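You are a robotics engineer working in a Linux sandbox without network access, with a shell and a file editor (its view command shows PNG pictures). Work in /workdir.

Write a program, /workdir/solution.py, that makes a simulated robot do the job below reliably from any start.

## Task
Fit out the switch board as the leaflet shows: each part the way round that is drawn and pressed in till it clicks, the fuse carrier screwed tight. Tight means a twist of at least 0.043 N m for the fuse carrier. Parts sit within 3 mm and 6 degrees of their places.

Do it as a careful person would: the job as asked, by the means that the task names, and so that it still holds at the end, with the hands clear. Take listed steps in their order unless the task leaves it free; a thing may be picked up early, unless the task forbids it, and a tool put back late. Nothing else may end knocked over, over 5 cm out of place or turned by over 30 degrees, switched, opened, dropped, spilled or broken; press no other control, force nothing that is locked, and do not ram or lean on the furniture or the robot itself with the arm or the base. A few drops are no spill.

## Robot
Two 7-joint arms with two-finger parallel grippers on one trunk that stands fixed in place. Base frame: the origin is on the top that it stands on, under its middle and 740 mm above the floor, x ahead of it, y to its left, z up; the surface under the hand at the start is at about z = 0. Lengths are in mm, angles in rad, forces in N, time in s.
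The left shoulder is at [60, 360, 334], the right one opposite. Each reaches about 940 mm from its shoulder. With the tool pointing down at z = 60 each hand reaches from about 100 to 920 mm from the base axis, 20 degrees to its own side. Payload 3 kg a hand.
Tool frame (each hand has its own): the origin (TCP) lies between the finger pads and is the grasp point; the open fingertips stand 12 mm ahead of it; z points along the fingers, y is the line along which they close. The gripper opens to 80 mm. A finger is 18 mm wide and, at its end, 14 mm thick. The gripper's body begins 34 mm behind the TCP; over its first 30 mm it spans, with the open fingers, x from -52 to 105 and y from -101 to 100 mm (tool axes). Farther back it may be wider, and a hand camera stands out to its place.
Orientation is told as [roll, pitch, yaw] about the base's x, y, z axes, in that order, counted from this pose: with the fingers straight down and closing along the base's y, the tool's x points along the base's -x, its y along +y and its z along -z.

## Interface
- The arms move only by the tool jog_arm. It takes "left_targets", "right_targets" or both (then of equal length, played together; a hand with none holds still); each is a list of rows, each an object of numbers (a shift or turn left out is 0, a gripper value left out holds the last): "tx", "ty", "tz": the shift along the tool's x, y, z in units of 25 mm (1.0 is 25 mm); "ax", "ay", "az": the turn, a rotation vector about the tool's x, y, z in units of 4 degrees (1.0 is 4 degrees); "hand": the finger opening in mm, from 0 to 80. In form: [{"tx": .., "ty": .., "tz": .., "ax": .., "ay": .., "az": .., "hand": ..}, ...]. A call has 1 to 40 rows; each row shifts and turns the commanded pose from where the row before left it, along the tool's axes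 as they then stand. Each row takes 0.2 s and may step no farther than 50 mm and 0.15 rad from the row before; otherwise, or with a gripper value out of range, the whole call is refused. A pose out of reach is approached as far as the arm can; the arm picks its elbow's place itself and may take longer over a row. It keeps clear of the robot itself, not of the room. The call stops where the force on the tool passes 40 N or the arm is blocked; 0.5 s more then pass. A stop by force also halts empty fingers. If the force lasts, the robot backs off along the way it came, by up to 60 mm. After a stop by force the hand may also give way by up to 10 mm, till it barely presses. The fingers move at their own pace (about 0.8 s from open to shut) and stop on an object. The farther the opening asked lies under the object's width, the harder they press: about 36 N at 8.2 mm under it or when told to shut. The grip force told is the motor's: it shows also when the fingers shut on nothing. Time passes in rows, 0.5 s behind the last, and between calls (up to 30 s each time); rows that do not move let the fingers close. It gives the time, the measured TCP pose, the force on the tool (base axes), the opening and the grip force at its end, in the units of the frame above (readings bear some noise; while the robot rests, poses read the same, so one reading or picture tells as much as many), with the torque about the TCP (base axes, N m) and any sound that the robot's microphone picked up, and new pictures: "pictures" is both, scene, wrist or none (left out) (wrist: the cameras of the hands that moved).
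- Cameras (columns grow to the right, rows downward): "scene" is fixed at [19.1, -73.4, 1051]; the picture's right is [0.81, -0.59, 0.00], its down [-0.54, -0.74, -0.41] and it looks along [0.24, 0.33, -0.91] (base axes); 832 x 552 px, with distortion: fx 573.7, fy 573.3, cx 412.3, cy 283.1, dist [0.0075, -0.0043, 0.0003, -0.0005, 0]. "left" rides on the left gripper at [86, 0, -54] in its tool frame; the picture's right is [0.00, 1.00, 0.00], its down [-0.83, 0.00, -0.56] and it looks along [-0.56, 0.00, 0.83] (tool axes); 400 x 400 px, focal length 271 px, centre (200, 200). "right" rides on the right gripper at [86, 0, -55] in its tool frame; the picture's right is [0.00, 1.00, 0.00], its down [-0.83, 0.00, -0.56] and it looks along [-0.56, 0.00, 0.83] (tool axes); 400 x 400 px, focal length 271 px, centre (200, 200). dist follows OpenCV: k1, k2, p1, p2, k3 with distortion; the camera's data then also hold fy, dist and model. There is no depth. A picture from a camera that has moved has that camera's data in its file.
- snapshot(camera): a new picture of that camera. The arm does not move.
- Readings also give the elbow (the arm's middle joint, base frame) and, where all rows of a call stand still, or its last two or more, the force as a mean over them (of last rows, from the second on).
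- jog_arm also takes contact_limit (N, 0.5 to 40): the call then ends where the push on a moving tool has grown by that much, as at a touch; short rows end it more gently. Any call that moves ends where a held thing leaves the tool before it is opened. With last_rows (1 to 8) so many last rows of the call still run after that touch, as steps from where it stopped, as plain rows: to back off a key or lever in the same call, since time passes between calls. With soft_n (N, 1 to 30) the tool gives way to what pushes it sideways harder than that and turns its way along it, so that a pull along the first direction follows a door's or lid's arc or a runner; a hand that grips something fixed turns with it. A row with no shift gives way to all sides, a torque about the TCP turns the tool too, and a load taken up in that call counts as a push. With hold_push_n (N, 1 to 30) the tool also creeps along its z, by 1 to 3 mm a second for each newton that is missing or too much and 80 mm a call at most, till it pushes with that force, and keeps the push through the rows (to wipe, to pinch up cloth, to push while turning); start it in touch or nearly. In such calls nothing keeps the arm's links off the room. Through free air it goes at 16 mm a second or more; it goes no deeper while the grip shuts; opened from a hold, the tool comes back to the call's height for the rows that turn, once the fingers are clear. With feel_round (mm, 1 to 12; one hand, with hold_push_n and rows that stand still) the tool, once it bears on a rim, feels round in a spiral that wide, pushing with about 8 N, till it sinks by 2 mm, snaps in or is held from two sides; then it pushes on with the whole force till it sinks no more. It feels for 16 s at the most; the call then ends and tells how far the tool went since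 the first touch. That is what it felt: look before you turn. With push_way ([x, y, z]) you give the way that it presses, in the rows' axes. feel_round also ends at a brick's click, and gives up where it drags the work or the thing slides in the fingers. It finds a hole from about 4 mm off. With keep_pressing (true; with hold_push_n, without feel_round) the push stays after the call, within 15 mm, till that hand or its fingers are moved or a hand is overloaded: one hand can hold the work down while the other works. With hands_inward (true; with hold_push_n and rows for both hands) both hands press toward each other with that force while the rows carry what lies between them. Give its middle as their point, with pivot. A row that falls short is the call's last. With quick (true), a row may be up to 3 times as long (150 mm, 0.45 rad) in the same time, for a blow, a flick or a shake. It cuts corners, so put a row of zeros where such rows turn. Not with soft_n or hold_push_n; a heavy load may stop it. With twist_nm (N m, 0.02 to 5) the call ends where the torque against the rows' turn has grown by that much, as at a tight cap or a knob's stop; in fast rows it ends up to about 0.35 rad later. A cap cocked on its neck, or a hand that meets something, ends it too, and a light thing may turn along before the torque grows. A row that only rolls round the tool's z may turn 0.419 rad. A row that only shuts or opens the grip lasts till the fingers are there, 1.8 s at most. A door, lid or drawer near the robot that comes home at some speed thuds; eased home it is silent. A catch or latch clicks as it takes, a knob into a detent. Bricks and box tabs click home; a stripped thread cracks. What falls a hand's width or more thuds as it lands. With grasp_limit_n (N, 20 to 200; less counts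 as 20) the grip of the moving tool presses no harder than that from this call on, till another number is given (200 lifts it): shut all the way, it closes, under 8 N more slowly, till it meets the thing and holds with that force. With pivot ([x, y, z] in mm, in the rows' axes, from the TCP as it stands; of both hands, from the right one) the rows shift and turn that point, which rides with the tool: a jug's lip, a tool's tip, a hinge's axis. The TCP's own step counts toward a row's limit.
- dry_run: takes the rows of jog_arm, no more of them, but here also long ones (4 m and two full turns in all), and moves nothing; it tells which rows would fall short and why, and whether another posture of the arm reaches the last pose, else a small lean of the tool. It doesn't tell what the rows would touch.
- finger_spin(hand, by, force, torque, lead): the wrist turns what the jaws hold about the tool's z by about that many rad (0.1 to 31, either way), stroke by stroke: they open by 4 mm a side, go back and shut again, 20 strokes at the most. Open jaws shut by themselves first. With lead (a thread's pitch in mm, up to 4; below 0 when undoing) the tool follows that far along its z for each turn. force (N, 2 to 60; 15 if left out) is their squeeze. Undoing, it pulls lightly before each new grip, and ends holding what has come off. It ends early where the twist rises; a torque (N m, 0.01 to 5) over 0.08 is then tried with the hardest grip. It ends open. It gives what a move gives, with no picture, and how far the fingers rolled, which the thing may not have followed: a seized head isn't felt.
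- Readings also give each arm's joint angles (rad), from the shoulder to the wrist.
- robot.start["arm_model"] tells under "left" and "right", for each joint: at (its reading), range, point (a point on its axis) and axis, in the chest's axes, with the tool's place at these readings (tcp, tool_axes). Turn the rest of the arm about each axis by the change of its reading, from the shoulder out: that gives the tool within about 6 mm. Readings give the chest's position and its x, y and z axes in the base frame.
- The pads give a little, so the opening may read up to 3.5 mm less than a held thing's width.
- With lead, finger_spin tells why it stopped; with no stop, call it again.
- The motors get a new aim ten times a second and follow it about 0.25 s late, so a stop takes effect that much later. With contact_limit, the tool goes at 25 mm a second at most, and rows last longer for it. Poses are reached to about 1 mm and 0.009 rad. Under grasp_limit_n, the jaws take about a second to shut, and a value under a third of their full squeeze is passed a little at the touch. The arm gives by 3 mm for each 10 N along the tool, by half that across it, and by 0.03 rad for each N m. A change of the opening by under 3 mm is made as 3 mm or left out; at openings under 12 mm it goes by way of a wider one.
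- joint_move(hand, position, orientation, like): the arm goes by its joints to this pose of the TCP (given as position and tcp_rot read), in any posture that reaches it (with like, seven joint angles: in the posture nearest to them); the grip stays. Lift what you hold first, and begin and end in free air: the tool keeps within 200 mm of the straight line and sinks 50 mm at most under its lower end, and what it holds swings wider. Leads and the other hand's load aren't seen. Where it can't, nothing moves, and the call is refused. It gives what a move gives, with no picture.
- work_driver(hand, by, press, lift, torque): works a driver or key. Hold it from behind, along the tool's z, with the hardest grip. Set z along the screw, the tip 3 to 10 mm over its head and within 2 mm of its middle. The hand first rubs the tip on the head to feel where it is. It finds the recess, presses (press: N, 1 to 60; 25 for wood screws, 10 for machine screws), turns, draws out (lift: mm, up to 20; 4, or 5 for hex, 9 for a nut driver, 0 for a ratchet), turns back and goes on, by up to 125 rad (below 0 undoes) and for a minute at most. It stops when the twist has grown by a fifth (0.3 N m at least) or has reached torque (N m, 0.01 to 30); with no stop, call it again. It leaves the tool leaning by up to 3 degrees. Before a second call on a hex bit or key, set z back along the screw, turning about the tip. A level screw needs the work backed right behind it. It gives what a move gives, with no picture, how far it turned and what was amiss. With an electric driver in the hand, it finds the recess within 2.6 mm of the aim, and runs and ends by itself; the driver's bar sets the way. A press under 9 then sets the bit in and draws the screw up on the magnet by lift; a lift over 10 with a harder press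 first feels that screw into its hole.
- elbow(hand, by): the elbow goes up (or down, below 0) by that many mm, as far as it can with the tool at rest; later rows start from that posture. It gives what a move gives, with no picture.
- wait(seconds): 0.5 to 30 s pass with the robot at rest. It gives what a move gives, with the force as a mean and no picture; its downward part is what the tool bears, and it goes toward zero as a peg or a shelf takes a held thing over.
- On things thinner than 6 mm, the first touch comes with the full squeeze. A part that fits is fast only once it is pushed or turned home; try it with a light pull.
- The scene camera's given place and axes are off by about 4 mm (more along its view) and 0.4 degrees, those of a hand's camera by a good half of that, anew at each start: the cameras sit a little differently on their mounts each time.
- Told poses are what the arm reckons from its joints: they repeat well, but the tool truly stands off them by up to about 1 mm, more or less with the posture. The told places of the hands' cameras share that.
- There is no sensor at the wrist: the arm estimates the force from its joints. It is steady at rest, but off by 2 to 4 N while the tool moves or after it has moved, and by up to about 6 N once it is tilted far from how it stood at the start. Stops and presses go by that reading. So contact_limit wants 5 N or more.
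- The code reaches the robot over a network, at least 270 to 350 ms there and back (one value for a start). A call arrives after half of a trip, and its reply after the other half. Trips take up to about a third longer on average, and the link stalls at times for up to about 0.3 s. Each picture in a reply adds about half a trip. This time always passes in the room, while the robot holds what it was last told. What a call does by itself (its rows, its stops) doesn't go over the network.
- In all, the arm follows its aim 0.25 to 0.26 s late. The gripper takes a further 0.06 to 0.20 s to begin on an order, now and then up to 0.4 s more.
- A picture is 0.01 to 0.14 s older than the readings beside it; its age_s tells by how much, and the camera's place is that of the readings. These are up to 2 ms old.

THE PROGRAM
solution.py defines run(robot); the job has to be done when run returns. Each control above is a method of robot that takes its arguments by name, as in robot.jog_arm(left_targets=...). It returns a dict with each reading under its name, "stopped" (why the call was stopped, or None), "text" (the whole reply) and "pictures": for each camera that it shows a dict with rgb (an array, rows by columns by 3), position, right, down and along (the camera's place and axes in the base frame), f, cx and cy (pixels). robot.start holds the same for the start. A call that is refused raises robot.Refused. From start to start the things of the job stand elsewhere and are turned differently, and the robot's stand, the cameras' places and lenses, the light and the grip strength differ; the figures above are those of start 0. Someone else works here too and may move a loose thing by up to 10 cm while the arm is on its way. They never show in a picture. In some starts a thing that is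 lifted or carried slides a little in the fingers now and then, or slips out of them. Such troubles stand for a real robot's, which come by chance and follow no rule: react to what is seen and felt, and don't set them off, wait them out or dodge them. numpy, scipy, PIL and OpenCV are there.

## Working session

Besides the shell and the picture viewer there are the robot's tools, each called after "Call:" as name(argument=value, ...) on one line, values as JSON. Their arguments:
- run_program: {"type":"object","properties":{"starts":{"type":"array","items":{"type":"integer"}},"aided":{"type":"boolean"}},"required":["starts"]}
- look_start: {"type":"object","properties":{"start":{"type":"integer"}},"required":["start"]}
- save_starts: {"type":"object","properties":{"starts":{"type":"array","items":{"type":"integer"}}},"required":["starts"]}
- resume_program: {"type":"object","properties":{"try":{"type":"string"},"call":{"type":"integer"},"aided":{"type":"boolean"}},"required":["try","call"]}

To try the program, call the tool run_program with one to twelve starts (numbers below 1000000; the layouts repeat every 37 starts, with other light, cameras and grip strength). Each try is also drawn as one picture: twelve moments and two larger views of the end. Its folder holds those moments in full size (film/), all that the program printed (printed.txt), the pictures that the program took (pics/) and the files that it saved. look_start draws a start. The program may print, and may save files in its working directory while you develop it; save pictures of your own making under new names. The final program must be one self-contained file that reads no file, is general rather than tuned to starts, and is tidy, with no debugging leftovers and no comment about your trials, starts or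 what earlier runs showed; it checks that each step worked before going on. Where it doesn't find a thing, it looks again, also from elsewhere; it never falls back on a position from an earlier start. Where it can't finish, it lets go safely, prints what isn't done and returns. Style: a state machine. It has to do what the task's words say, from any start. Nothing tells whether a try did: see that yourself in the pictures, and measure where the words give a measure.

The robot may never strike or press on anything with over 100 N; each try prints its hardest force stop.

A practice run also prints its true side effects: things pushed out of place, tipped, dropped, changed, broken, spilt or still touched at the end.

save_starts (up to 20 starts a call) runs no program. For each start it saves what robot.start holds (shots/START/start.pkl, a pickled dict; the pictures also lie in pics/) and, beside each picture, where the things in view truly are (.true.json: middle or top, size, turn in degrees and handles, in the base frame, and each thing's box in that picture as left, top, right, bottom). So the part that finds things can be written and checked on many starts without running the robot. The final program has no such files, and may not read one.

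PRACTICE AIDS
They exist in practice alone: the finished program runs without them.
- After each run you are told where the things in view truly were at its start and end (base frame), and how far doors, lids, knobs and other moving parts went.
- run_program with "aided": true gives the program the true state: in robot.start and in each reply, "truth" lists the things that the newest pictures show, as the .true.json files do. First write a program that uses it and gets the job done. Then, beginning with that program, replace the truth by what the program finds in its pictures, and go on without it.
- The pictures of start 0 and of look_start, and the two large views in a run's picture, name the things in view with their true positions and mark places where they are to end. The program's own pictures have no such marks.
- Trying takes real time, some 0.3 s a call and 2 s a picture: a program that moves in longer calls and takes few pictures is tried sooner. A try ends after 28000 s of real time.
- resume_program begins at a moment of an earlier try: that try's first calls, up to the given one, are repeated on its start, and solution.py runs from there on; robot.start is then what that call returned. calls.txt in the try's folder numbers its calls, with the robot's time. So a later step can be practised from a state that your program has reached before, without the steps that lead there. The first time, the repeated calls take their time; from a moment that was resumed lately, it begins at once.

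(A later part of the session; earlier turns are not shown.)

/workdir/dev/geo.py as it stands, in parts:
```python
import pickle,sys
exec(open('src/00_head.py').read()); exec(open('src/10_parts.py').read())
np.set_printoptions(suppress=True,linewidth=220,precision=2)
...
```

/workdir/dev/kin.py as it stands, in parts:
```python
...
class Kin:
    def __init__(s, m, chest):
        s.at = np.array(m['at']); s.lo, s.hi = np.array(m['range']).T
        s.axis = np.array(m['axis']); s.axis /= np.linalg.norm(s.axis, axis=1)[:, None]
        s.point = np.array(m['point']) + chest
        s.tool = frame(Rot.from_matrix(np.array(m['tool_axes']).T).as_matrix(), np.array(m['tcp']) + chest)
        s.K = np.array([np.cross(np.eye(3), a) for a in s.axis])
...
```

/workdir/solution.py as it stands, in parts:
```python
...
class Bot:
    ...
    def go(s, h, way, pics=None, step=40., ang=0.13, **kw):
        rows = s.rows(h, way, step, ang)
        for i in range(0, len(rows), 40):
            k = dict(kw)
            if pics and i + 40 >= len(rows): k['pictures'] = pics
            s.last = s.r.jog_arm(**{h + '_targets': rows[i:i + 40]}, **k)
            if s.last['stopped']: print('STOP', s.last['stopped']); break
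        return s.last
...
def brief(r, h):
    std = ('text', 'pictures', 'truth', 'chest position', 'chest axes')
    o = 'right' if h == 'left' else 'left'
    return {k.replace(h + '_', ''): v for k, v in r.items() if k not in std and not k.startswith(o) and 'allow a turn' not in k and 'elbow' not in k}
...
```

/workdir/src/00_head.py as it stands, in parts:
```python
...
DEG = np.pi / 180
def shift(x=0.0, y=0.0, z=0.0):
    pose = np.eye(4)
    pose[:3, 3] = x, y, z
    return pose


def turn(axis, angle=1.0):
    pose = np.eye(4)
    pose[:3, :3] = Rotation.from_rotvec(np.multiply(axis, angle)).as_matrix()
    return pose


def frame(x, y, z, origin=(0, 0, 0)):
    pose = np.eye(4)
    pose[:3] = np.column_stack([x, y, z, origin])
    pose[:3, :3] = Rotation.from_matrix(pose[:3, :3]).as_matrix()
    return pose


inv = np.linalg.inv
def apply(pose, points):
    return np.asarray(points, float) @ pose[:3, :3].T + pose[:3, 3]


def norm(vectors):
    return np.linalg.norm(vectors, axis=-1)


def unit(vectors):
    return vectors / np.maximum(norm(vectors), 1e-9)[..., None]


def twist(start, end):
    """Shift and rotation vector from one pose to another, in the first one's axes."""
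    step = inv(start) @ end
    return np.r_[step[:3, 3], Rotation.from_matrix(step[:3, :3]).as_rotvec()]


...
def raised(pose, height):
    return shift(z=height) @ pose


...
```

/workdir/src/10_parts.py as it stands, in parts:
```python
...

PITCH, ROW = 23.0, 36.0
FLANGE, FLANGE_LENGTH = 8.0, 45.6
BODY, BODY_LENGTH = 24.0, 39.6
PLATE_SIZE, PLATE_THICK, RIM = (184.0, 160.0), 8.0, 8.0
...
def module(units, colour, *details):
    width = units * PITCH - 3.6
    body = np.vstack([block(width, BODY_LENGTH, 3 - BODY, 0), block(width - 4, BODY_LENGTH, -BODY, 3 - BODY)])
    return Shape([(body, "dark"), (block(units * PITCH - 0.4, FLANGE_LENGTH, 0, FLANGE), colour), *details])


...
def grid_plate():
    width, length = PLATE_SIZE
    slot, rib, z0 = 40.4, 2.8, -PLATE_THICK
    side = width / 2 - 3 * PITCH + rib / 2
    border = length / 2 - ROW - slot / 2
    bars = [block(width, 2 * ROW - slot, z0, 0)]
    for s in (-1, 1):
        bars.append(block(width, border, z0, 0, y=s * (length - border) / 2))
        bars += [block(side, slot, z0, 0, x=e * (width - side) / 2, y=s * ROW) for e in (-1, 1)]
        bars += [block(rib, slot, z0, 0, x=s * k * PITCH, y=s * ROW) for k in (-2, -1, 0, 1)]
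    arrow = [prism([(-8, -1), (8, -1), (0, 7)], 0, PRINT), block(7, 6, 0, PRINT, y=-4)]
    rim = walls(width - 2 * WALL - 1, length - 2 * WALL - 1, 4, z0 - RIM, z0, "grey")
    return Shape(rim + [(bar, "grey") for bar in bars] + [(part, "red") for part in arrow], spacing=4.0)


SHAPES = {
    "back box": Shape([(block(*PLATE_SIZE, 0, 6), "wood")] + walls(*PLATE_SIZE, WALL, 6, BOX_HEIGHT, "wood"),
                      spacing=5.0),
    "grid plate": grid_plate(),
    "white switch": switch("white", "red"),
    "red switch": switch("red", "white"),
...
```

View /workdir/tmp/a.png

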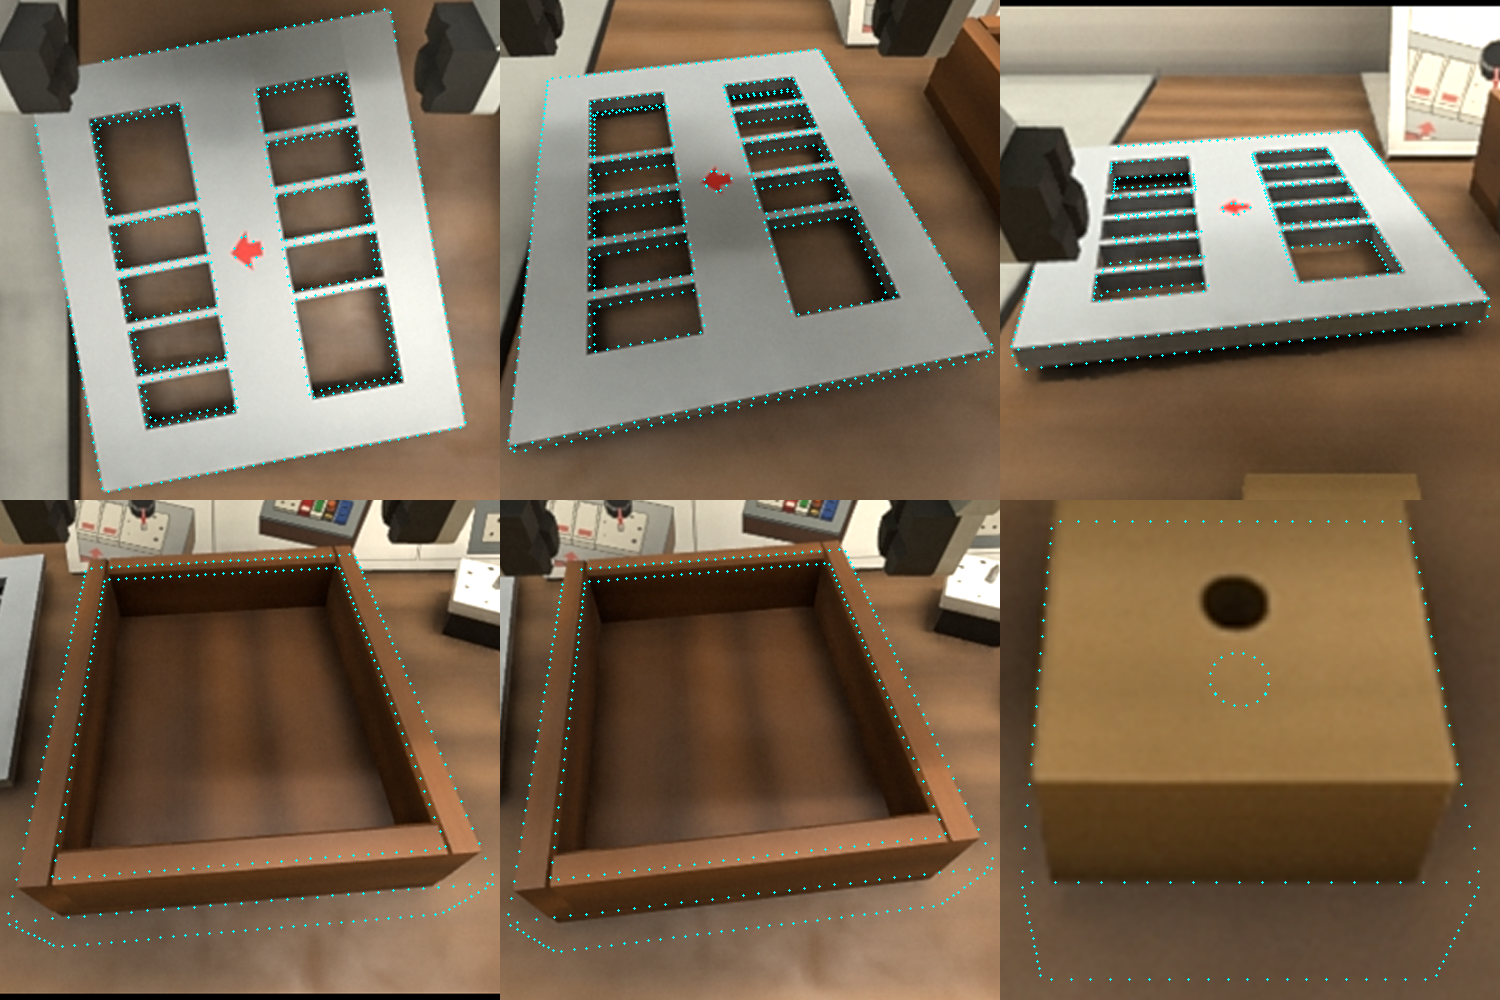

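```bash
cd /workdir
cat > src/30_arm.py <<'E'
# ----------------------------------------------------------------------------
# Kinematics and clearances
# ----------------------------------------------------------------------------

DOWN = frame(-X, Y, -Z)
CAMERA = frame(Y, (-0.8274, 0, -0.5616), (-0.5616, 0, 0.8274), (86, 0, -54.5))
OPEN = 80.0
FINGERTIP = 12.0


def spun(axis, angles):
    """Rotation matrices about one axis, for an array of angles."""
    cross = np.cross(np.eye(3), axis)
    angles = np.asarray(angles)[..., None, None]
    return np.eye(3) + np.sin(angles) * cross + (1 - np.cos(angles)) * (cross @ cross)


def times(matrices, vectors):
    return (matrices @ np.asarray(vectors)[..., None])[..., 0]


def angle_about(axis, start, end):
    return np.arctan2(np.cross(start, end) @ axis, (start * end).sum(-1) - (start @ axis) * (end @ axis))


def two_turns(outer, inner, start, end):
    """Both pairs of angles about two square axes that take start to end (nan if none)."""
    start, end = np.broadcast_arrays(unit(start), unit(end))
    a, b = (end @ outer)[..., None], (start @ inner)[..., None]
    rest = 1 - a ** 2 - b ** 2
    side = np.sqrt(np.where(rest > -1e-3, np.maximum(rest, 0), np.nan)) * np.cross(outer, inner)
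    between = np.stack([a * outer + b * inner + side, a * outer + b * inner - side])
    return angle_about(outer, between, end), angle_about(inner, start, between)


def hand_balls(opening):
    """Balls (x, y, z, radius) that fill the hand, in its tool frame."""
    balls = [(x, y, -43, 9) for x in (-9, 9) for y in np.linspace(-92, 92, 15)]
    balls += [(0, y, -75, 24 if abs(y) > 50 else 32) for y in np.linspace(-80, 80, 7)]
    balls += [(-39, y, z, 15) for y in (-7, 7) for z in (-53, -68)]
    balls += [(88, 0, -62, 23), (52, 0, -82, 12), (0, 0, -130, 58), (0, 0, -190, 55)]
    for s in (-1, 1):
        balls += [(x, s * (opening / 2 + y), z, 5) for x in (-4.5, 4.5) for y in (5, 9.5) for z in (7, -2)]
        balls += [(0, s * (opening / 2 + 13), -14, 10), (0, s * (opening / 2 + 16), -27, 11)]
    return np.array(balls, float)


def load_balls(shape, pose):
    """Balls that roughly fill a held thing."""
    radius = min((shape.high - shape.low).min() / 2, 10.0)
    spans = [np.linspace(a + radius, b - radius, int((b - a) / 24) + 2) for a, b in zip(shape.low, shape.high)]
    centres = apply(pose, np.unique(list(itertools.product(*spans)), axis=0))
    return np.c_[centres, np.full(len(centres), radius)]


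class Kinematics:
    """One seven-joint arm, built from the model that the robot tells."""

    SWINGS = np.r_[0, np.outer([0.04, 0.1, *np.arange(0.2, 3.1, 0.13)], [1, -1]).ravel()]

    def __init__(self, model, chest):
        self.at = np.array(model["at"])
        self.low, self.high = np.array(model["range"]).T
        self.axes = unit(np.array(model["axis"]) @ chest[:3, :3].T)
        self.points = apply(chest, model["point"])
        self.tool = chest @ frame(*model["tool_axes"], model["tcp"])
        self.shoulder = self.points[0]
        shoulder, _, upper, elbow, wrist = self.points[:5]
        forearm = self.axes[4] * np.sign(self.axes[4] @ (elbow - wrist))
        balls = [(0, shoulder + s * 65 * self.axes[1], 66) for s in (-1, 1)]
        balls += [(1, shoulder + k * (upper - shoulder), 62) for k in (0.3, 0.55, 0.8)]
        balls += [(2, elbow + s * 50 * self.axes[3], 62) for s in (-1, 1)]
        balls += [(4, wrist + k * forearm, 58) for k in (360, 290, 220, 0)]
        balls += [(4, wrist + k * forearm + 70 * self.axes[5], 52) for k in (160, 80, 0)]
        self.ball_link, self.ball_centre, self.ball_radius = (np.array(column) for column in zip(*balls))

    def links(self, joints):
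        """How each link has moved from the model's posture, for rows of joint angles."""
        moves = np.tile(np.eye(4), (len(joints), 7, 1, 1))
        for j in range(7):
            moves[:, j, :3, :3] = spun(self.axes[j], joints[:, j] - self.at[j])
            moves[:, j, :3, 3] = self.points[j] - moves[:, j, :3, :3] @ self.points[j]
            if j:
                moves[:, j] = moves[:, j - 1] @ moves[:, j]
        return moves

    def tool_poses(self, joints):
        return self.links(joints)[:, 6] @ self.tool

    def balls(self, joints):
        moves = self.links(joints)[:, self.ball_link]
        return times(moves[..., :3, :3], self.ball_centre) + moves[..., :3, 3]

    def postures(self, poses):
        """Postures that reach each pose, sampled along the last joint; nan where there is none."""
        axes, shoulder, elbow, wrist = self.axes, self.shoulder, self.points[3], self.points[4]
        whole = poses @ inv(self.tool)
        outward = poses[:, :3, 3] - shoulder
        level = whole[:, :3, :3].transpose(0, 2, 1) @ np.cross(Z, outward)[..., None]
        d7 = -angle_about(axes[6], axes[5], level[..., 0])[:, None] * -1
        d7 = -d7 + self.SWINGS
        back = spun(axes[6], -d7)
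        rotation = whole[:, None, :3, :3] @ back
        carried = times(back, wrist - self.points[6]) + self.points[6]
        stretch = times(whole[:, None, :3, :3], carried) + whole[:, None, :3, 3] - shoulder
        a, b = wrist - elbow, shoulder - elbow
        cosine = (a @ a + b @ b - (stretch ** 2).sum(-1)) / (2 * norm(a) * norm(b))
        folded = angle_about(axes[3], a, b)
        d4 = folded - np.arccos(np.where(abs(cosine) <= 1, cosine, np.nan))
        bend = spun(axes[3], d4)
        seen = times(bend.swapaxes(-1, -2), b) - a
        d5, d6 = two_turns(axes[4], axes[5], times(rotation.swapaxes(-1, -2), -stretch), seen)
        upper = rotation @ (bend @ spun(axes[4], d5) @ spun(axes[5], d6)).swapaxes(-1, -2)
        d1, d2 = two_turns(axes[0], axes[1], axes[2], upper @ axes[2])
        left = (spun(axes[0], d1) @ spun(axes[1], d2)).swapaxes(-1, -2) @ upper
        across = unit(np.cross(axes[2], axes[3]))
        d3 = angle_about(axes[2], across, left @ across)
        joints = np.stack(np.broadcast_arrays(d1, d2, d3, d4, d5, d6, d7), -1) + self.at
        middle = (self.low + self.high) / 2
        joints = (joints - middle + np.pi) % (2 * np.pi) - np.pi + middle
        return np.moveaxis(joints, 2, 0).reshape(len(poses), -1, 7)

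    def strain(self, joints):
        """How awkward postures are; inf at a joint's end."""
        spare = np.minimum(joints - self.low, self.high - joints)
        cost = 0.35 * abs(joints[..., 2]) + 0.25 * abs(joints[..., 4]) + 1.0 * (joints[..., 5] < 0.1)
        cost += 4 * np.maximum(0.22 - spare, 0).sum(-1) + 2 * np.maximum(0.8 - joints[..., 3], 0)
        return np.where(spare.min(-1) > 0.03, cost, np.inf)

    def follow(self, joints, poses):
        """Where short straight moves to the poses leave the joints; nan if they fall short."""
        for _ in range(7):
            moves = self.links(joints)
            tool = moves[:, 6] @ self.tool
            error = np.c_[(poses - tool)[:, :3, 3] / 300,
                          Rotation.from_matrix(poses[:, :3, :3] @ tool[:, :3, :3].swapaxes(1, 2)).as_rotvec()]
            axes = times(moves[..., :3, :3], self.axes)
            points = times(moves[..., :3, :3], self.points) + moves[..., :3, 3]
            jacobian = np.concatenate([np.cross(axes, tool[:, None, :3, 3] - points) / 300, axes], 2)
            step = times(jacobian, np.linalg.solve(jacobian.swapaxes(1, 2) @ jacobian + 1e-4 * np.eye(6),
                                                   error[..., None])[..., 0])
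            joints = joints + step / np.maximum(1, abs(step).max(1, keepdims=True) / 0.25)
        return np.where(norm(error)[:, None] < 0.004, joints, np.nan)


E
cat > dev/lib.py <<'E'
import glob,pickle,sys,time,json
for f in sorted(glob.glob('/workdir/src/*.py')): exec(compile(open(f).read(),f,'exec'))
np.set_printoptions(suppress=True,linewidth=220,precision=2)
E
cat > tmp/k.py <<'E'
exec(open('dev/lib.py').read())
s=pickle.load(open('shots/0/start.pkl','rb'))
for h,sg in (('left',1),('right',-1)):
    k=Kinematics(s['arm_model'][h],shift(0,0,334))
    P=np.array([shift(x,sg*y,z)@turn(Z,sg*a*DEG)@DOWN@turn(Y,t*DEG) for x,y,z,a,t in [(400,360,130,0,0),(400,0,130,-90,0),(420,15,140,-90,-45),(310,360,130,0,0),(310,360,70,90,0),(280,360,130,0,0),(200,360,12,0,0),(400,360,130,135,0),(900,360,60,0,0)]])
    t=time.time(); Q=k.postures(P); c=k.strain(Q); print(time.time()-t,Q.shape)
    for p,q,cc in zip(P,Q,c):
        b=q[cc.argmin()]; print(p[:3,3],b,round(cc.min(),2),np.isfinite(cc).sum(),twist(p,k.tool_poses(b[None])[0]).round(2) if np.isfinite(cc.min()) else '')
E
python3 tmp/k.py
```

```text
0.002666473388671875 (9, 204, 7)
[400. 360. 130.] [ 0.   -0.17 -0.    2.92  0.    0.4   0.  ] 0.4 29 [-0.   -0.01 -0.   -0.    0.   -0.  ]
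[400.   0. 130.] [ 0.81  0.2   0.    2.42 -0.    0.53 -0.76] 0.0 28 [-0.01 -0.01  0.    0.   -0.   -0.  ]
[420.  15. 140.] [ 1.31  0.21 -0.64  2.49  1.72  0.69 -2.4 ] 0.65 79 [-0.02  0.02 -0.02  0.   -0.    0.  ]
[310. 360. 130.] [-1.35  0.23  1.51  2.68  2.64 -0.49 -2.54] 2.75 8 [-0.   -0.03 -0.02 -0.   -0.   -0.  ]
[310. 360.  70.] [-0.54  0.26  0.71  2.69  2.54 -0.31 -0.84] 1.88 32 [ 0.01  0.   -0.01  0.    0.   -0.  ]
[280. 360. 130.] [ 1.51 -0.27 -1.32  2.79  2.56 -0.49 -2.41] 2.62 10 [-0.04  0.01 -0.01  0.   -0.   -0.  ]
[200. 360.  12.] [ 0.58  0.32 -0.22  2.96  2.64  0.14 -2.28] 1.31 8 [-0.01  0.01 -0.01  0.   -0.   -0.  ]
[400. 360. 130.] [ 1.2  -0.62 -1.43  2.83 -1.05  0.72 -3.21] 0.81 20 [ 0.02 -0.03  0.01 -0.   -0.    0.  ]
[900. 360.  60.] [nan nan nan nan nan nan  0.] inf 0 
0.0023963451385498047 (9, 204, 7)
[ 400. -360.  130.] [ 0.   -0.17 -0.    2.92 -0.    0.4   0.  ] 0.4 29 [0.   0.01 0.   0.   0.   0.  ]
[400.   0. 130.] [ 0.81  0.2   0.    2.42 -0.    0.53 -0.76] 0.0 28 [-0.01  0.01 -0.   -0.    0.   -0.  ]
[420. -15. 140.] [ 1.3   0.2  -0.63  2.49  1.72  0.69 -2.4 ] 0.65 79 [-0.01  0.02 -0.   -0.   -0.   -0.  ]
[ 310. -360.  130.] [-1.35  0.23  1.5   2.68  2.64 -0.49 -2.54] 2.75 8 [ 0.01 -0.04  0.    0.    0.   -0.  ]
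[ 310. -360.   70.] [-0.54  0.26  0.71  2.68  2.54 -0.31 -0.84] 1.88 32 [-0.02  0.   -0.   -0.    0.    0.  ]
[ 280. -360.  130.] [ 1.52 -0.27 -1.32  2.79  2.56 -0.49 -2.41] 2.62 10 [ 0.04  0.01 -0.01  0.   -0.    0.  ]
[ 200. -360.   12.] [ 0.58  0.32 -0.22  2.96  2.64  0.14 -2.28] 1.31 8 [ 0.  0. -0. -0. -0.  0.]
[ 400. -360.  130.] [-1.2  -0.62  1.43  2.83  1.05  0.72  1.64] 0.81 20 [-0.02  0.01 -0.02  0.    0.   -0.  ]
[ 900. -360.   60.] [nan nan nan nan nan nan  0.] inf 0 
```

```bash
cd /workdir
python3 - <<'E'
s=open('src/30_arm.py').read()
s=s.replace("""        d7 = -angle_about(axes[6], axes[5], level[..., 0])[:, None] * -1
        d7 = -d7 + self.SWINGS
""","""        d7 = self.SWINGS - angle_about(axes[6], axes[5], level[..., 0])[:, None]
""")
open('src/30_arm.py','w').write(s)
s=open('src/10_parts.py').read()
s=s.replace("PITCH, ROW = 23.0, 36.0","PITCH, ROW = 23.4, 37.0").replace("8.0, 45.6","8.0, 46.0").replace("24.0, 39.6","24.0, 40.0")
s=s.replace("units * PITCH - 3.6","units * PITCH - 3.4").replace("slot, rib, z0 = 40.4, 2.8,","slot, rib, z0 = 40.4, 3.0,")
open('src/10_parts.py','w').write(s)
E
cat > src/35_motion.py <<'E'
class Obstacle:
    """A box with rounded edges."""

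    def __init__(self, pose, half, rounding=0.0):
        self.pose, self.half, self.rounding = pose, np.asarray(half, float), rounding

    @classmethod
    def between(cls, low, high, rounding=0.0):
        return cls(shift(*np.add(low, high) / 2), np.subtract(high, low) / 2, rounding)

    def distance(self, points):
        beyond = abs((points - self.pose[:3, 3]) @ self.pose[:3, :3]) - self.half
        return norm(np.maximum(beyond, 0)) + np.minimum(beyond.max(-1), 0) - self.rounding


def robot_body(shoulders):
    """The camera mast and the arms' feet, with the berth that the robot gives them."""
    parts = [Obstacle.between((0, 0, -50), (0, 0, 20), 58), Obstacle.between((-80, -25, 85), (70, 25, 106), 14),
             Obstacle.between((-130, -20, 100), (15, 20, 1100), 14)]
    for x, y, _ in shoulders:
        parts += [Obstacle.between((x, y, -50), (x, y, 220), 82),
                  Obstacle.between((x - 150, y - 92, -50), (x + 25, y + 92, 25), 10),
                  Obstacle.between((x - 150, y - 70, 0), (x, y + 70, 130), 14)]
    return parts


def clearance(centres, radii, obstacles, floor=0.0):
    """The least free space round each set of balls."""
    free = centres[..., 2] - radii - floor
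    low, high = centres.reshape(-1, 3).min(0), centres.reshape(-1, 3).max(0)
    for obstacle in obstacles:
        if obstacle.distance((low + high) / 2) < norm(high - low) / 2 + radii.max() + 40:
            free = np.minimum(free, obstacle.distance(centres) - radii)
    return free.min(-1)


def ball_clearance(centres, radii, others, other_radii):
    squares = ((centres ** 2).sum(-1)[..., None] + (others ** 2).sum(-1)[..., None, :]
               - 2 * centres @ others.swapaxes(-1, -2))
    return (np.sqrt(np.maximum(squares, 0)) - radii[:, None] - other_radii).min((-1, -2))


def placed(poses, balls):
    return balls[:, :3] @ poses[..., :3, :3].swapaxes(-1, -2) + poses[..., None, :3, 3]


# ----------------------------------------------------------------------------
# Moving a hand
# ----------------------------------------------------------------------------

class Setback(Exception):
    """A step did not work; the state machine looks again and plans anew."""


class Hand:
    """One arm with its gripper and camera."""

    OWN_BALLS = 5

    def __init__(self, name, robot, readings, room):
        self.name, self.robot, self.readings, self.room = name, robot, readings, room
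        chest = frame(*readings["chest axes"], readings["chest position"])
        self.arm = Kinematics(robot.start["arm_model"][name], chest)
        self.side = np.sign(self.arm.shoulder[1])
        self.partner = None
        self.mount = np.eye(4)
        self.load, self.grip = None, None
        self.sounds = ""
        self.parked = self.home(self.side * 55 * DEG, 330, 450)

    def home(self, bearing, radius, height, yaw=0.0):
        pose = shift(*self.arm.shoulder[:2], height) @ turn(Z, bearing) @ shift(radius) @ turn(Z, yaw) @ DOWN
        postures = self.arm.postures(pose[None])[0]
        return postures[self.arm.strain(postures).argmin()]

    def reading(self, key):
        return np.array(self.readings[f"{self.name}_{key}"], float)

    @property
    def pose(self):
        pose = shift(*self.reading("position"))
        pose[:3, :3] = Rotation.from_euler("xyz", self.reading("tcp_rot")).as_matrix()
        return pose @ DOWN

    @property
    def joints(self):
        return self.reading("joint angles")

    @property
    def opening(self):
        return float(self.reading("gripper_width"))

    def balls(self):
        balls = hand_balls(self.opening)
        return balls if self.load is None else np.vstack([balls, load_balls(self.load.shape, self.grip)])

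    def call(self, control, **arguments):
        reply = getattr(self.robot, control)(**arguments)
        self.readings.update(reply)
        self.sounds += " ".join(str(value) for key, value in reply.items() if "sound" in key or "heard" in key)
        return reply

    # Planning

    def body_clearance(self, joints, balls, obstacles, partner_joints):
        """Free space round the arm's links, and between this arm, its own shoulder and the other arm."""
        arm, other, own = self.arm, self.partner.arm, self.OWN_BALLS
        links = arm.balls(joints)
        hand = placed(arm.tool_poses(joints), balls)
        other_hand = np.array([(0, y, -60, 50) for y in (-65, 0, 65)] + [(75, 0, -62, 38), (0, 0, -150, 65), (0, 0, 0, 35)])
        others = np.vstack([other.balls(partner_joints[None])[0],
                            placed(other.tool_poses(partner_joints[None])[0], other_hand)])
        other_radii = np.r_[other.ball_radius, other_hand[:, 3]]
        return np.min([clearance(links[:, own:], arm.ball_radius[own:], obstacles),
                       ball_clearance(hand, balls[:, 3], links[:, :own], arm.ball_radius[:own]) - 8,
                       ball_clearance(np.hstack([links, hand]), np.r_[arm.ball_radius, balls[:, 3]],
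                                      others, other_radii) - 8], 0)

    def reach(self, paths, balls, ignore=(), wanted=8.0):
        """Cost and first posture for each short path of tool poses; inf where it can't be done."""
        paths = np.asarray(paths)
        obstacles = self.room.obstacles(ignore)
        costs, postures = np.full(len(paths), np.inf), np.zeros((len(paths), 7))
        free = clearance(placed(paths, balls), balls[:, 3], obstacles, floor=-wanted).min(1)
        free[placed(paths, balls)[..., 2].__sub__(balls[:, 3]).min((1, 2)) < 0] = -1
        chosen = np.flatnonzero(free > 0)
        if not len(chosen):
            return costs, postures
        every = self.arm.postures(paths[chosen, 0])
        strain = self.arm.strain(every)
        family = (3 * np.arange(4)[:, None] + np.sign(np.round(self.arm.SWINGS / 0.7))).ravel()
        best = np.array([np.where(family == f, strain, np.inf).argmin(1) for f in np.unique(family)]).T
        row, column = np.nonzero(np.isfinite(np.take_along_axis(strain, best, 1)))
        path, first, cost = chosen[row], every[row, best[row, column]], strain[row, best[row, column]]
        joints = first
        for k in range(paths.shape[1]):
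            if k and len(path):
                joints = self.arm.follow(joints, paths[path, k])
                cost = np.maximum(cost, self.arm.strain(joints))
            path, first, joints, cost = (a[np.isfinite(cost)] for a in (path, first, joints, cost))
            if len(path) and k in (0, paths.shape[1] - 1):
                spare = self.body_clearance(joints, balls, obstacles, self.partner.parked)
                cost = cost + np.where(spare > 0, np.maximum(0, 1 - spare / 25) / 2, np.inf)
        cost = cost + 2 * np.maximum(0, 1 - free[path] / wanted)
        for i in np.argsort(-cost):
            costs[path[i]], postures[path[i]] = cost[i], first[i]
        return costs, postures

    def leg_is_free(self, start, end, beside_partner):
        """Whether a straight move in joint space keeps clear, high and near the straight line."""
        share = np.linspace(0, 1, int(abs(end - start).max() / 0.08) + 3)[:, None]
        joints = start + (end - start) * share
        poses, balls, obstacles = self.arm.tool_poses(joints), self.balls(), self.room.obstacles()
        centres, places = placed(poses, balls), poses[:, :3, 3]
        lowest = (centres[..., 2] - balls[:, 3]).min(1)
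        free = np.minimum(clearance(centres, balls[:, 3], obstacles), self.body_clearance(
            joints, balls, obstacles, self.partner.joints if not beside_partner else self.partner.joints))
        from_ends = np.minimum(share, 1 - share)[:, 0] * abs(end - start).max()
        needed = np.minimum(min(free[0], free[-1], 4.0) - 3 + 30 * from_ends, 12)
        line = places[0] + (places[-1] - places[0]) * share
        return ((free >= needed).all() and lowest.min() > min(lowest[0], lowest[-1], 75) - 8
                and norm(places - line).max() < 150 and places[:, 2].min() > min(places[0, 2], places[-1, 2]) - 35)

    def waypoints(self, joints):
        """Postures above and outside this one, by which a way may lead."""
        pose = self.arm.tool_poses(joints[None])[0]
        outward = pose[:3, 3] - self.arm.shoulder
        bearing = np.arctan2(outward[1], outward[0])
        level = shift(*(np.clip(norm(outward[:2]), 380, 520) * unit(outward[:2]) - outward[:2]))
        poses = np.array([raised(pose, 70), raised(pose, 160), raised(level @ pose, 40), raised(level @ pose, 180)])
        every = self.arm.postures(poses)
        cost = self.arm.strain(every) + np.nan_to_num(norm(every - joints))
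        points = [q[c.argmin()] for q, c in zip(every, cost) if np.isfinite(c.min())]
        for height in (190, 320):
            points.append(np.r_[self.home(bearing, 420, height)[:6], np.clip(joints[6], self.arm.low[6] + 0.2, self.arm.high[6] - 0.2)])
        return points

    def route(self, goal, beside_partner=False):
        start = self.joints
        if self.leg_is_free(start, goal, beside_partner):
            return [goal]
        nodes = [start, goal, self.parked, (start + goal) / 2, self.home(0, 400, 380),
                 *self.waypoints(start), *self.waypoints(goal)]
        trails, done = [(0.0, [0])], set()
        while trails:
            trails.sort(key=lambda trail: -trail[0] - abs(nodes[trail[1][-1]] - goal).max())
            length, trail = trails.pop()
            last = trail[-1]
            if last in done or (last and not self.leg_is_free(nodes[trail[-2]], nodes[last], beside_partner)):
                continue
            if last == 1:
                return [nodes[i] for i in trail[1:]]
            done.add(last)
            trails += [(length + 0.4 + abs(node - nodes[last]).max(), trail + [i])
                       for i, node in enumerate(nodes) if i not in done]
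        raise Setback(f"the {self.name} arm has no free way")

    # Moving

    def travel(self, goal, pose=None, beside_partner=False):
        """Goes through free air to a posture, whose tool pose may be given exactly."""
        if abs(goal - self.joints).max() < 0.01 and pose is None:
            return
        for joints in self.route(goal, beside_partner):
            aim = pose if joints is goal and pose is not None else self.arm.tool_poses(joints[None])[0]
            angles = Rotation.from_matrix((aim @ DOWN)[:3, :3]).as_euler("xyz")
            try:
                reply = self.call("joint_move", hand=self.name, position=aim[:3, 3].tolist(),
                                  orientation=angles.tolist(), like=joints.tolist())
            except self.robot.Refused as refusal:
                raise Setback(f"the {self.name} arm refused a move: {refusal}")
            if reply["stopped"]:
                raise Setback(f"the {self.name} arm was stopped: {reply['stopped']}")

    def park(self):
        self.travel(self.parked)

    def rows(self, goal, stride):
        step = twist(self.pose, goal)
        count = int(max(norm(step[:3]) / stride, norm(step[3:]) / 0.1)) + 1
        shifts = Rotation.from_rotvec(-np.outer(np.arange(count), step[3:]) / count).apply(step[:3] / count)
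        return [dict(zip(("tx", "ty", "tz", "ax", "ay", "az"), np.r_[s / 25, step[3:] / count / (4 * DEG)].tolist()))
                for s in shifts]

    def jog(self, rows, **options):
        return self.call("jog_arm", **{f"{self.name}_targets": rows}, **options)

    def slide(self, goal, stride=20.0, **options):
        """A short straight move; tells whether it ran to its end."""
        reply = self.jog(self.rows(goal, stride), **options)
        return not reply["stopped"] and gap(self.pose, goal) < 4

    def set_fingers(self, opening, **options):
        self.jog([{"hand": float(opening)}], **options)

    def look(self):
        return View(self, self.robot.snapshot(camera=self.name)["pictures"][self.name])


E
cat > dev/t6.py <<'E'
class Room:
    def __init__(s): s.fixed = robot_body([(60, 360, 334), (60, -360, 334)]) + [Obstacle(shift(490, 0, 0) @ turn(Y, -54 * DEG) @ shift(165, 0, -60), (165, 1500, 60)), Obstacle.between((0, -500, 0), (700, 900, 60))]
    def obstacles(s, ignore=()): return s.fixed
def run(robot):
    np.set_printoptions(suppress=True, linewidth=200, precision=2)
    rd = dict(robot.start); room = Room(); L, R = Hand('left', robot, rd, room), Hand('right', robot, rd, room); L.partner, R.partner = R, L
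    log = []; truth = {}
    def snap(h, tag):
        r = robot.snapshot(camera=h.name); log.append(dict(hand=h.name, tag=tag, pic=r['pictures'][h.name], pose=h.pose, opening=h.opening, truth=r.get('truth')))
        for t in r.get('truth', []): truth[(t['name'], tuple(t['centre']))] = t
    def go(h, poses, tag):
        c, q = h.reach(np.array(poses)[:, None], h.balls())
        if not np.isfinite(c.min()): return False
        try: h.travel(q[c.argmin()], poses[c.argmin()])
        except Setback as e: print(tag, e); return False
        snap(h, tag); return True
    for h in (L, R):
        try: h.park()
        except Setback as e: print(e)
    for h, ys in ((R, (-230, 0)), (L, (230, 460, 690))):
        for y in ys: go(h, [shift(360, y, 245) @ DOWN], 'survey')
        for y in ys[::-1]: go(h, [shift(370, y + 40, 245) @ turn(Z, np.pi) @ DOWN], 'survey')
        h.park()
    T = list(truth.values())
    for h in (L, R):
        for t in T:
            c = np.array(t['centre']); n = t['name']
            if n in ('drive', 'leaflet', 'key cap', 'key chart', 'power module'): continue
            big = n in ('wooden back box', 'grid plate')
            mine = (c[1] > 150 and norm(c[:2] - [60, 360]) > 280) or c[1] > 420 or (big and c[1] > 0)
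            if mine != (h is L): continue
            az = np.arctan2(*(c[:2] - h.arm.shoulder[:2])[::-1])
            for k in ((-1.5, 0, 1.5) if big else (np.random.uniform(-1.5, 1.5),)):
                go(h, [shift(c[0], c[1], z) @ turn(Z, az + k + d) @ DOWN @ shift(15) for z in ((160, 175) if big else (85, 100)) for d in (0, .3, -.3)], n)
        h.park()
    pickle.dump(log, open('log.pkl', 'wb')); print(len(log), rd['clock'])
import pickle
E
sed -i 's/placed(paths, balls)\[..., 2\].__sub__(balls\[:, 3\]).min((1, 2)) < 0/(placed(paths, balls)[..., 2] - balls[:, 3]).min((1, 2)) < 0/' src/35_motion.py
cat src/*.py dev/t6.py > solution.py
```

```text
(no output)
```

Call:
run_program(starts=[0,2,5,6,11,15], aided=true)

```text
start 0: the program ran to its end; ended at 125 s after 59 calls; force stops 0; side effects: none; picture: runs/009_start0/film.png
truly, at the start (base frame, mm): wooden back box middle [312.0, 211.0, 25.0], turned -82.0 degrees; grid plate middle [419.0, 453.0, 8.0], turned -75.0 degrees; white switch middle [458.0, -55.0, 11.0], turned 30.0 degrees; white switch middle [205.0, 26.0, 11.0], turned 102.0 degrees; white switch middle [185.0, -92.0, 11.0], turned 137.0 degrees; white switch middle [552.0, -16.0, 11.0], turned 38.0 degrees; fan regulator middle [458.0, 170.0, 22.0], turned -100.0 degrees; socket module middle [377.0, 5.0, 16.0], turned -74.0 degrees; red switch middle [108.0, -40.0, 11.0], turned -10.0 degrees; pilot lamp middle [94.0, 231.0, 11.0], turned -98.0 degrees; fuse holder middle [304.0, -101.0, 11.0], turned -95.0 degrees; charging port middle [482.0, 294.0, 11.0], turned 47.0 degrees; fuse carrier middle [233.0, 427.0, 8.0], turned -14.0 degrees; drive middle [382.0, 695.0, 58.0], turned -180.0 degrees; leaflet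 middle [647.0, 287.0, 133.0], turned -88.0 degrees; fuse stand middle [263.0, 485.0, 12.0], turned -90.0 degrees
truly, at the end (base frame, mm): wooden back box middle [312.0, 211.0, 25.0], turned -82.0 degrees; grid plate middle [419.0, 453.0, 8.0], turned -75.0 degrees; white switch middle [458.0, -55.0, 11.0], turned 30.0 degrees; white switch middle [205.0, 26.0, 11.0], turned 102.0 degrees; white switch middle [185.0, -92.0, 11.0], turned 137.0 degrees; white switch middle [552.0, -16.0, 11.0], turned 38.0 degrees; fan regulator middle [458.0, 170.0, 22.0], turned -100.0 degrees; socket module middle [377.0, 5.0, 16.0], turned -74.0 degrees; red switch middle [108.0, -40.0, 11.0], turned -10.0 degrees; pilot lamp middle [94.0, 231.0, 11.0], turned -98.0 degrees; fuse holder middle [304.0, -101.0, 11.0], turned -95.0 degrees; charging port middle [482.0, 294.0, 11.0], turned 47.0 degrees; fuse carrier middle [233.0, 427.0, 8.0], turned -14.0 degrees; drive middle [382.0, 695.0, 58.0], turned -180.0 degrees; wireless adaptor middle [276.0, 695.0, 28.0], turned -90.0 degrees; power module middle [329.0, 695.0, 30.0], turned -180.0 degrees
wooden back box the left arm refused a move: it found no way there; nothing moved
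fuse carrier the left arm refused a move: it found no way there; nothing moved
white switch the right arm has no free way
23 125.2

start 2: the program ran to its end; ended at 128 s after 62 calls; force stops 0; side effects: none; picture: runs/009_start2/film.png
truly, at the start (base frame, mm): wooden back box middle [364.0, 129.0, 25.0], turned -90.0 degrees; grid plate middle [429.0, 339.0, 8.0], turned -98.0 degrees; white switch middle [175.0, 232.0, 11.0], turned 170.0 degrees; white switch middle [103.0, -126.0, 11.0], turned 27.0 degrees; white switch middle [371.0, -167.0, 11.0], turned 59.0 degrees; white switch middle [77.0, 59.0, 11.0], turned -2.0 degrees; fan regulator middle [491.0, 65.0, 22.0], turned 79.0 degrees; socket module middle [421.0, -59.0, 16.0], turned -10.0 degrees; red switch middle [269.0, -15.0, 11.0], turned 164.0 degrees; pilot lamp middle [499.0, -189.0, 11.0], turned -110.0 degrees; fuse holder middle [283.0, -147.0, 11.0], turned 170.0 degrees; charging port middle [209.0, -136.0, 11.0], turned -36.0 degrees; fuse carrier middle [255.0, 285.0, 8.0], turned 5.0 degrees; regulator knob middle [175.0, 107.0, 8.0], turned -74.0 degrees; leaflet middle [642.0, 197.0, 133.0], turned -88.0 degrees; fuse stand middle [263.0, 385.0, 12.0], turned -90.0 degrees
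truly, at the end (base frame, mm): wooden back box middle [364.0, 129.0, 25.0], turned -90.0 degrees; grid plate middle [429.0, 339.0, 8.0], turned -98.0 degrees; white switch middle [175.0, 232.0, 11.0], turned 170.0 degrees; white switch middle [103.0, -126.0, 11.0], turned 27.0 degrees; white switch middle [371.0, -167.0, 11.0], turned 59.0 degrees; white switch middle [77.0, 59.0, 11.0], turned -2.0 degrees; fan regulator middle [491.0, 65.0, 22.0], turned 79.0 degrees; socket module middle [421.0, -59.0, 16.0], turned -10.0 degrees; red switch middle [298.0, -87.0, 11.0], turned 172.0 degrees; pilot lamp middle [499.0, -189.0, 11.0], turned -110.0 degrees; fuse holder middle [283.0, -147.0, 11.0], turned 170.0 degrees; charging port middle [209.0, -136.0, 11.0], turned -36.0 degrees; fuse carrier middle [255.0, 285.0, 8.0], turned 5.0 degrees; regulator knob middle [175.0, 107.0, 8.0], turned -74.0 degrees; drive middle [368.0, 618.0, 58.0], turned -172.0 degrees; network card middle [301.0, 709.0, 36.0], turned -172.0 degrees
white switch the right arm refused a move: it found no way there; nothing moved
white switch the right arm has no free way
fuse carrier the right arm refused a move: it found no way there; nothing moved
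25 127.7

start 5: the program ran to its end; ended at 133 s after 65 calls; force stops 0; side effects: none; picture: runs/009_start5/film.png
truly, at the start (base frame, mm): wooden back box middle [357.0, 441.0, 25.0], turned -87.0 degrees; grid plate middle [403.0, 686.0, 8.0], turned -72.0 degrees; white switch middle [152.0, 77.0, 11.0], turned 128.0 degrees; white switch middle [458.0, 255.0, 11.0], turned -94.0 degrees; white switch middle [203.0, 209.0, 11.0], turned -50.0 degrees; white switch middle [299.0, 109.0, 11.0], turned -15.0 degrees; fan regulator middle [422.0, 152.0, 22.0], turned 76.0 degrees; socket module middle [571.0, 83.0, 16.0], turned 173.0 degrees; red switch middle [198.0, 297.0, 11.0], turned -93.0 degrees; pilot lamp middle [324.0, 299.0, 11.0], turned -27.0 degrees; fuse holder middle [490.0, 163.0, 11.0], turned -173.0 degrees; charging port middle [206.0, 363.0, 11.0], turned 69.0 degrees; fuse carrier middle [185.0, 584.0, 8.0], turned -34.0 degrees; regulator knob middle [204.0, 463.0, 8.0], turned 143.0 degrees; leaflet middle [638.0, 449.0, 133.0], turned -94.0 degrees; key chart middle [587.0, -210.0, 133.0], turned -90.0 degrees
truly, at the end (base frame, mm): wooden back box middle [357.0, 441.0, 25.0], turned -87.0 degrees; grid plate middle [403.0, 686.0, 8.0], turned -72.0 degrees; white switch middle [152.0, 77.0, 11.0], turned 128.0 degrees; white switch middle [458.0, 255.0, 11.0], turned -94.0 degrees; white switch middle [203.0, 209.0, 11.0], turned -50.0 degrees; fan regulator middle [422.0, 152.0, 22.0], turned 76.0 degrees; socket module middle [571.0, 83.0, 16.0], turned 173.0 degrees; red switch middle [198.0, 297.0, 11.0], turned -93.0 degrees; pilot lamp middle [324.0, 299.0, 11.0], turned -27.0 degrees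; fuse holder middle [490.0, 163.0, 11.0], turned -173.0 degrees; charging port middle [206.0, 363.0, 11.0], turned 69.0 degrees; fuse carrier middle [185.0, 584.0, 8.0], turned -34.0 degrees; regulator knob middle [204.0, 463.0, 8.0], turned 143.0 degrees; fuse stand middle [263.0, 685.0, 12.0], turned -90.0 degrees
number pad the right arm refused a move: it found no way there; nothing moved
25 133.0

start 6: the program crashed; ended at 27 s after 12 calls; force stops 2, the hardest at 83 N; side effects: none; picture: runs/009_start6/film.png
truly, at the start (base frame, mm): wooden back box middle [413.0, 530.0, 25.0], turned 178.0 degrees; grid plate middle [450.0, 772.0, 8.0], turned -89.0 degrees; white switch middle [349.0, 360.0, 11.0], turned 41.0 degrees; white switch middle [276.0, 679.0, 11.0], turned 164.0 degrees; white switch middle [499.0, 402.0, 11.0], turned -8.0 degrees; fan regulator middle [202.0, 272.0, 22.0], turned -97.0 degrees; socket module middle [360.0, 258.0, 16.0], turned 51.0 degrees; red switch middle [261.0, 420.0, 11.0], turned 64.0 degrees; pilot lamp middle [246.0, 197.0, 11.0], turned 11.0 degrees; fuse holder middle [166.0, 567.0, 11.0], turned -42.0 degrees; charging port middle [199.0, 496.0, 11.0], turned -73.0 degrees; fuse carrier middle [156.0, 692.0, 8.0], turned -36.0 degrees; regulator knob middle [274.0, 555.0, 8.0], turned 19.0 degrees; key chart middle [587.0, -110.0, 133.0], turned -90.0 degrees; key cap middle [357.0, -5.0, 7.0], turned -107.0 degrees; key cap middle [360.0, 50.0, 7.0], turned 166.0 degrees
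truly, at the end (base frame, mm): wooden back box middle [413.0, 530.0, 25.0], turned 178.0 degrees; grid plate middle [450.0, 772.0, 8.0], turned -89.0 degrees; white switch middle [349.0, 360.0, 11.0], turned 41.0 degrees; white switch middle [276.0, 679.0, 11.0], turned 164.0 degrees; white switch middle [499.0, 402.0, 11.0], turned -8.0 degrees; white switch middle [184.0, 425.0, 11.0], turned -167.0 degrees; fan regulator middle [202.0, 272.0, 22.0], turned -97.0 degrees; socket module middle [360.0, 258.0, 16.0], turned 51.0 degrees; red switch middle [261.0, 420.0, 11.0], turned 64.0 degrees; pilot lamp middle [246.0, 197.0, 11.0], turned 11.0 degrees; fuse holder middle [166.0, 567.0, 11.0], turned -42.0 degrees; charging port middle [199.0, 496.0, 11.0], turned -73.0 degrees; fuse carrier middle [156.0, 692.0, 8.0], turned -36.0 degrees; regulator knob middle [274.0, 555.0, 8.0], turned 19.0 degrees
the right arm was stopped: stopped (right hand): the force on the tool passed its limit at 83 N (the readings are from after the stop); the commanded pose is now the measured one
Traceback (most recent call last):
  File "solution.py", line 610, in run
    h.park()
    ~~~~~~^^
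  File "solution.py", line 564, in park
    self.travel(self.parked)
    ~~~~~~~~~~~^^^^^^^^^^^^^
  File "solution.py", line 561, in travel
    raise Setback(f"the {self.name} arm was stopped: {reply['stopped']}")
<run_path>.Setback: the right arm was stopped: stopped (right hand): the force on the tool passed its limit at 40 N (the readings are from after the stop); the commanded pose is now the measured one

start 11: the program ran to its end; ended at 142 s after 63 calls; force stops 0; side effects: none; picture: runs/009_start11/film.png
truly, at the start (base frame, mm): wooden back box middle [284.0, 92.0, 25.0], turned -105.0 degrees; grid plate middle [347.0, 318.0, 8.0], turned 173.0 degrees; white switch middle [117.0, -29.0, 11.0], turned -43.0 degrees; white switch middle [219.0, -80.0, 11.0], turned -61.0 degrees; white switch middle [267.0, -185.0, 11.0], turned -1.0 degrees; white switch middle [276.0, -265.0, 11.0], turned -108.0 degrees; fan regulator middle [474.0, -287.0, 22.0], turned 42.0 degrees; socket module middle [401.0, -83.0, 16.0], turned -54.0 degrees; red switch middle [455.0, 84.0, 11.0], turned -69.0 degrees; pilot lamp middle [173.0, -170.0, 11.0], turned 35.0 degrees; fuse holder middle [67.0, -189.0, 11.0], turned -110.0 degrees; charging port middle [313.0, -117.0, 11.0], turned -108.0 degrees; fuse carrier middle [85.0, 37.0, 8.0], turned 132.0 degrees; regulator knob middle [65.0, 208.0, 8.0], turned -163.0 degrees; leaflet middle [592.0, 80.0, 133.0], turned -90.0 degrees; key chart middle [537.0, -560.0, 133.0], turned -90.0 degrees
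truly, at the end (base frame, mm): wooden back box middle [284.0, 92.0, 25.0], turned -105.0 degrees; grid plate middle [347.0, 318.0, 8.0], turned 173.0 degrees; white switch middle [117.0, -29.0, 11.0], turned -43.0 degrees; white switch middle [219.0, -80.0, 11.0], turned -61.0 degrees; white switch middle [267.0, -185.0, 11.0], turned -1.0 degrees; white switch middle [276.0, -265.0, 11.0], turned -108.0 degrees; fan regulator middle [474.0, -287.0, 22.0], turned 42.0 degrees; socket module middle [401.0, -83.0, 16.0], turned -54.0 degrees; red switch middle [455.0, 84.0, 11.0], turned -69.0 degrees; pilot lamp middle [173.0, -170.0, 11.0], turned 35.0 degrees; fuse holder middle [67.0, -189.0, 11.0], turned -110.0 degrees; charging port middle [313.0, -117.0, 11.0], turned -108.0 degrees; fuse carrier middle [85.0, 37.0, 8.0], turned 132.0 degrees; regulator knob middle [65.0, 208.0, 8.0], turned -163.0 degrees; drive middle [310.0, 659.0, 58.0], turned -175.0 degrees; network card middle [257.0, 652.0, 36.0], turned -175.0 degrees
grid plate the left arm refused a move: it found no way there; nothing moved
regulator knob the right arm has no free way
25 142.2

start 15: the program ran to its end; ended at 138 s after 67 calls; force stops 0; side effects: none; picture: runs/009_start15/film.png
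truly, at the start (base frame, mm): wooden back box middle [240.0, 342.0, 25.0], turned -92.0 degrees; grid plate middle [392.0, 567.0, 8.0], turned -83.0 degrees; white switch middle [412.0, 400.0, 11.0], turned 51.0 degrees; white switch middle [137.0, 80.0, 11.0], turned -58.0 degrees; white switch middle [517.0, 52.0, 11.0], turned -177.0 degrees; white switch middle [285.0, 97.0, 11.0], turned 152.0 degrees; fan regulator middle [487.0, 187.0, 22.0], turned 33.0 degrees; socket module middle [484.0, 287.0, 16.0], turned 162.0 degrees; red switch middle [415.0, 84.0, 11.0], turned -18.0 degrees; pilot lamp middle [253.0, 196.0, 11.0], turned 33.0 degrees; fuse holder middle [414.0, 216.0, 16.0], turned -128.0 degrees; charging port middle [182.0, 201.0, 11.0], turned 13.0 degrees; regulator knob middle [513.0, 418.0, 8.0], turned -122.0 degrees; key chart middle [587.0, -310.0, 133.0], turned -90.0 degrees; leaflet middle [642.0, 330.0, 133.0], turned -90.0 degrees; fuse stand middle [263.0, 585.0, 12.0], turned -90.0 degrees
truly, at the end (base frame, mm): wooden back box middle [240.0, 342.0, 25.0], turned -92.0 degrees; grid plate middle [392.0, 567.0, 8.0], turned -83.0 degrees; white switch middle [412.0, 400.0, 11.0], turned 51.0 degrees; white switch middle [137.0, 80.0, 11.0], turned -58.0 degrees; white switch middle [517.0, 52.0, 11.0], turned -177.0 degrees; white switch middle [285.0, 97.0, 11.0], turned 152.0 degrees; fan regulator middle [487.0, 187.0, 22.0], turned 33.0 degrees; socket module middle [484.0, 287.0, 16.0], turned 162.0 degrees; red switch middle [415.0, 84.0, 11.0], turned -18.0 degrees; pilot lamp middle [253.0, 196.0, 11.0], turned 33.0 degrees; fuse holder middle [414.0, 216.0, 16.0], turned -128.0 degrees; charging port middle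 [182.0, 201.0, 11.0], turned 13.0 degrees; fuse carrier middle [169.0, 577.0, 8.0], turned -89.0 degrees; regulator knob middle [513.0, 418.0, 8.0], turned -122.0 degrees; fuse stand middle [263.0, 585.0, 12.0], turned -90.0 degrees
wooden back box the left arm refused a move: it found no way there; nothing moved
wooden back box the left arm refused a move: it found no way there; nothing moved
fuse stand the left arm has no free way
26 137.4
```

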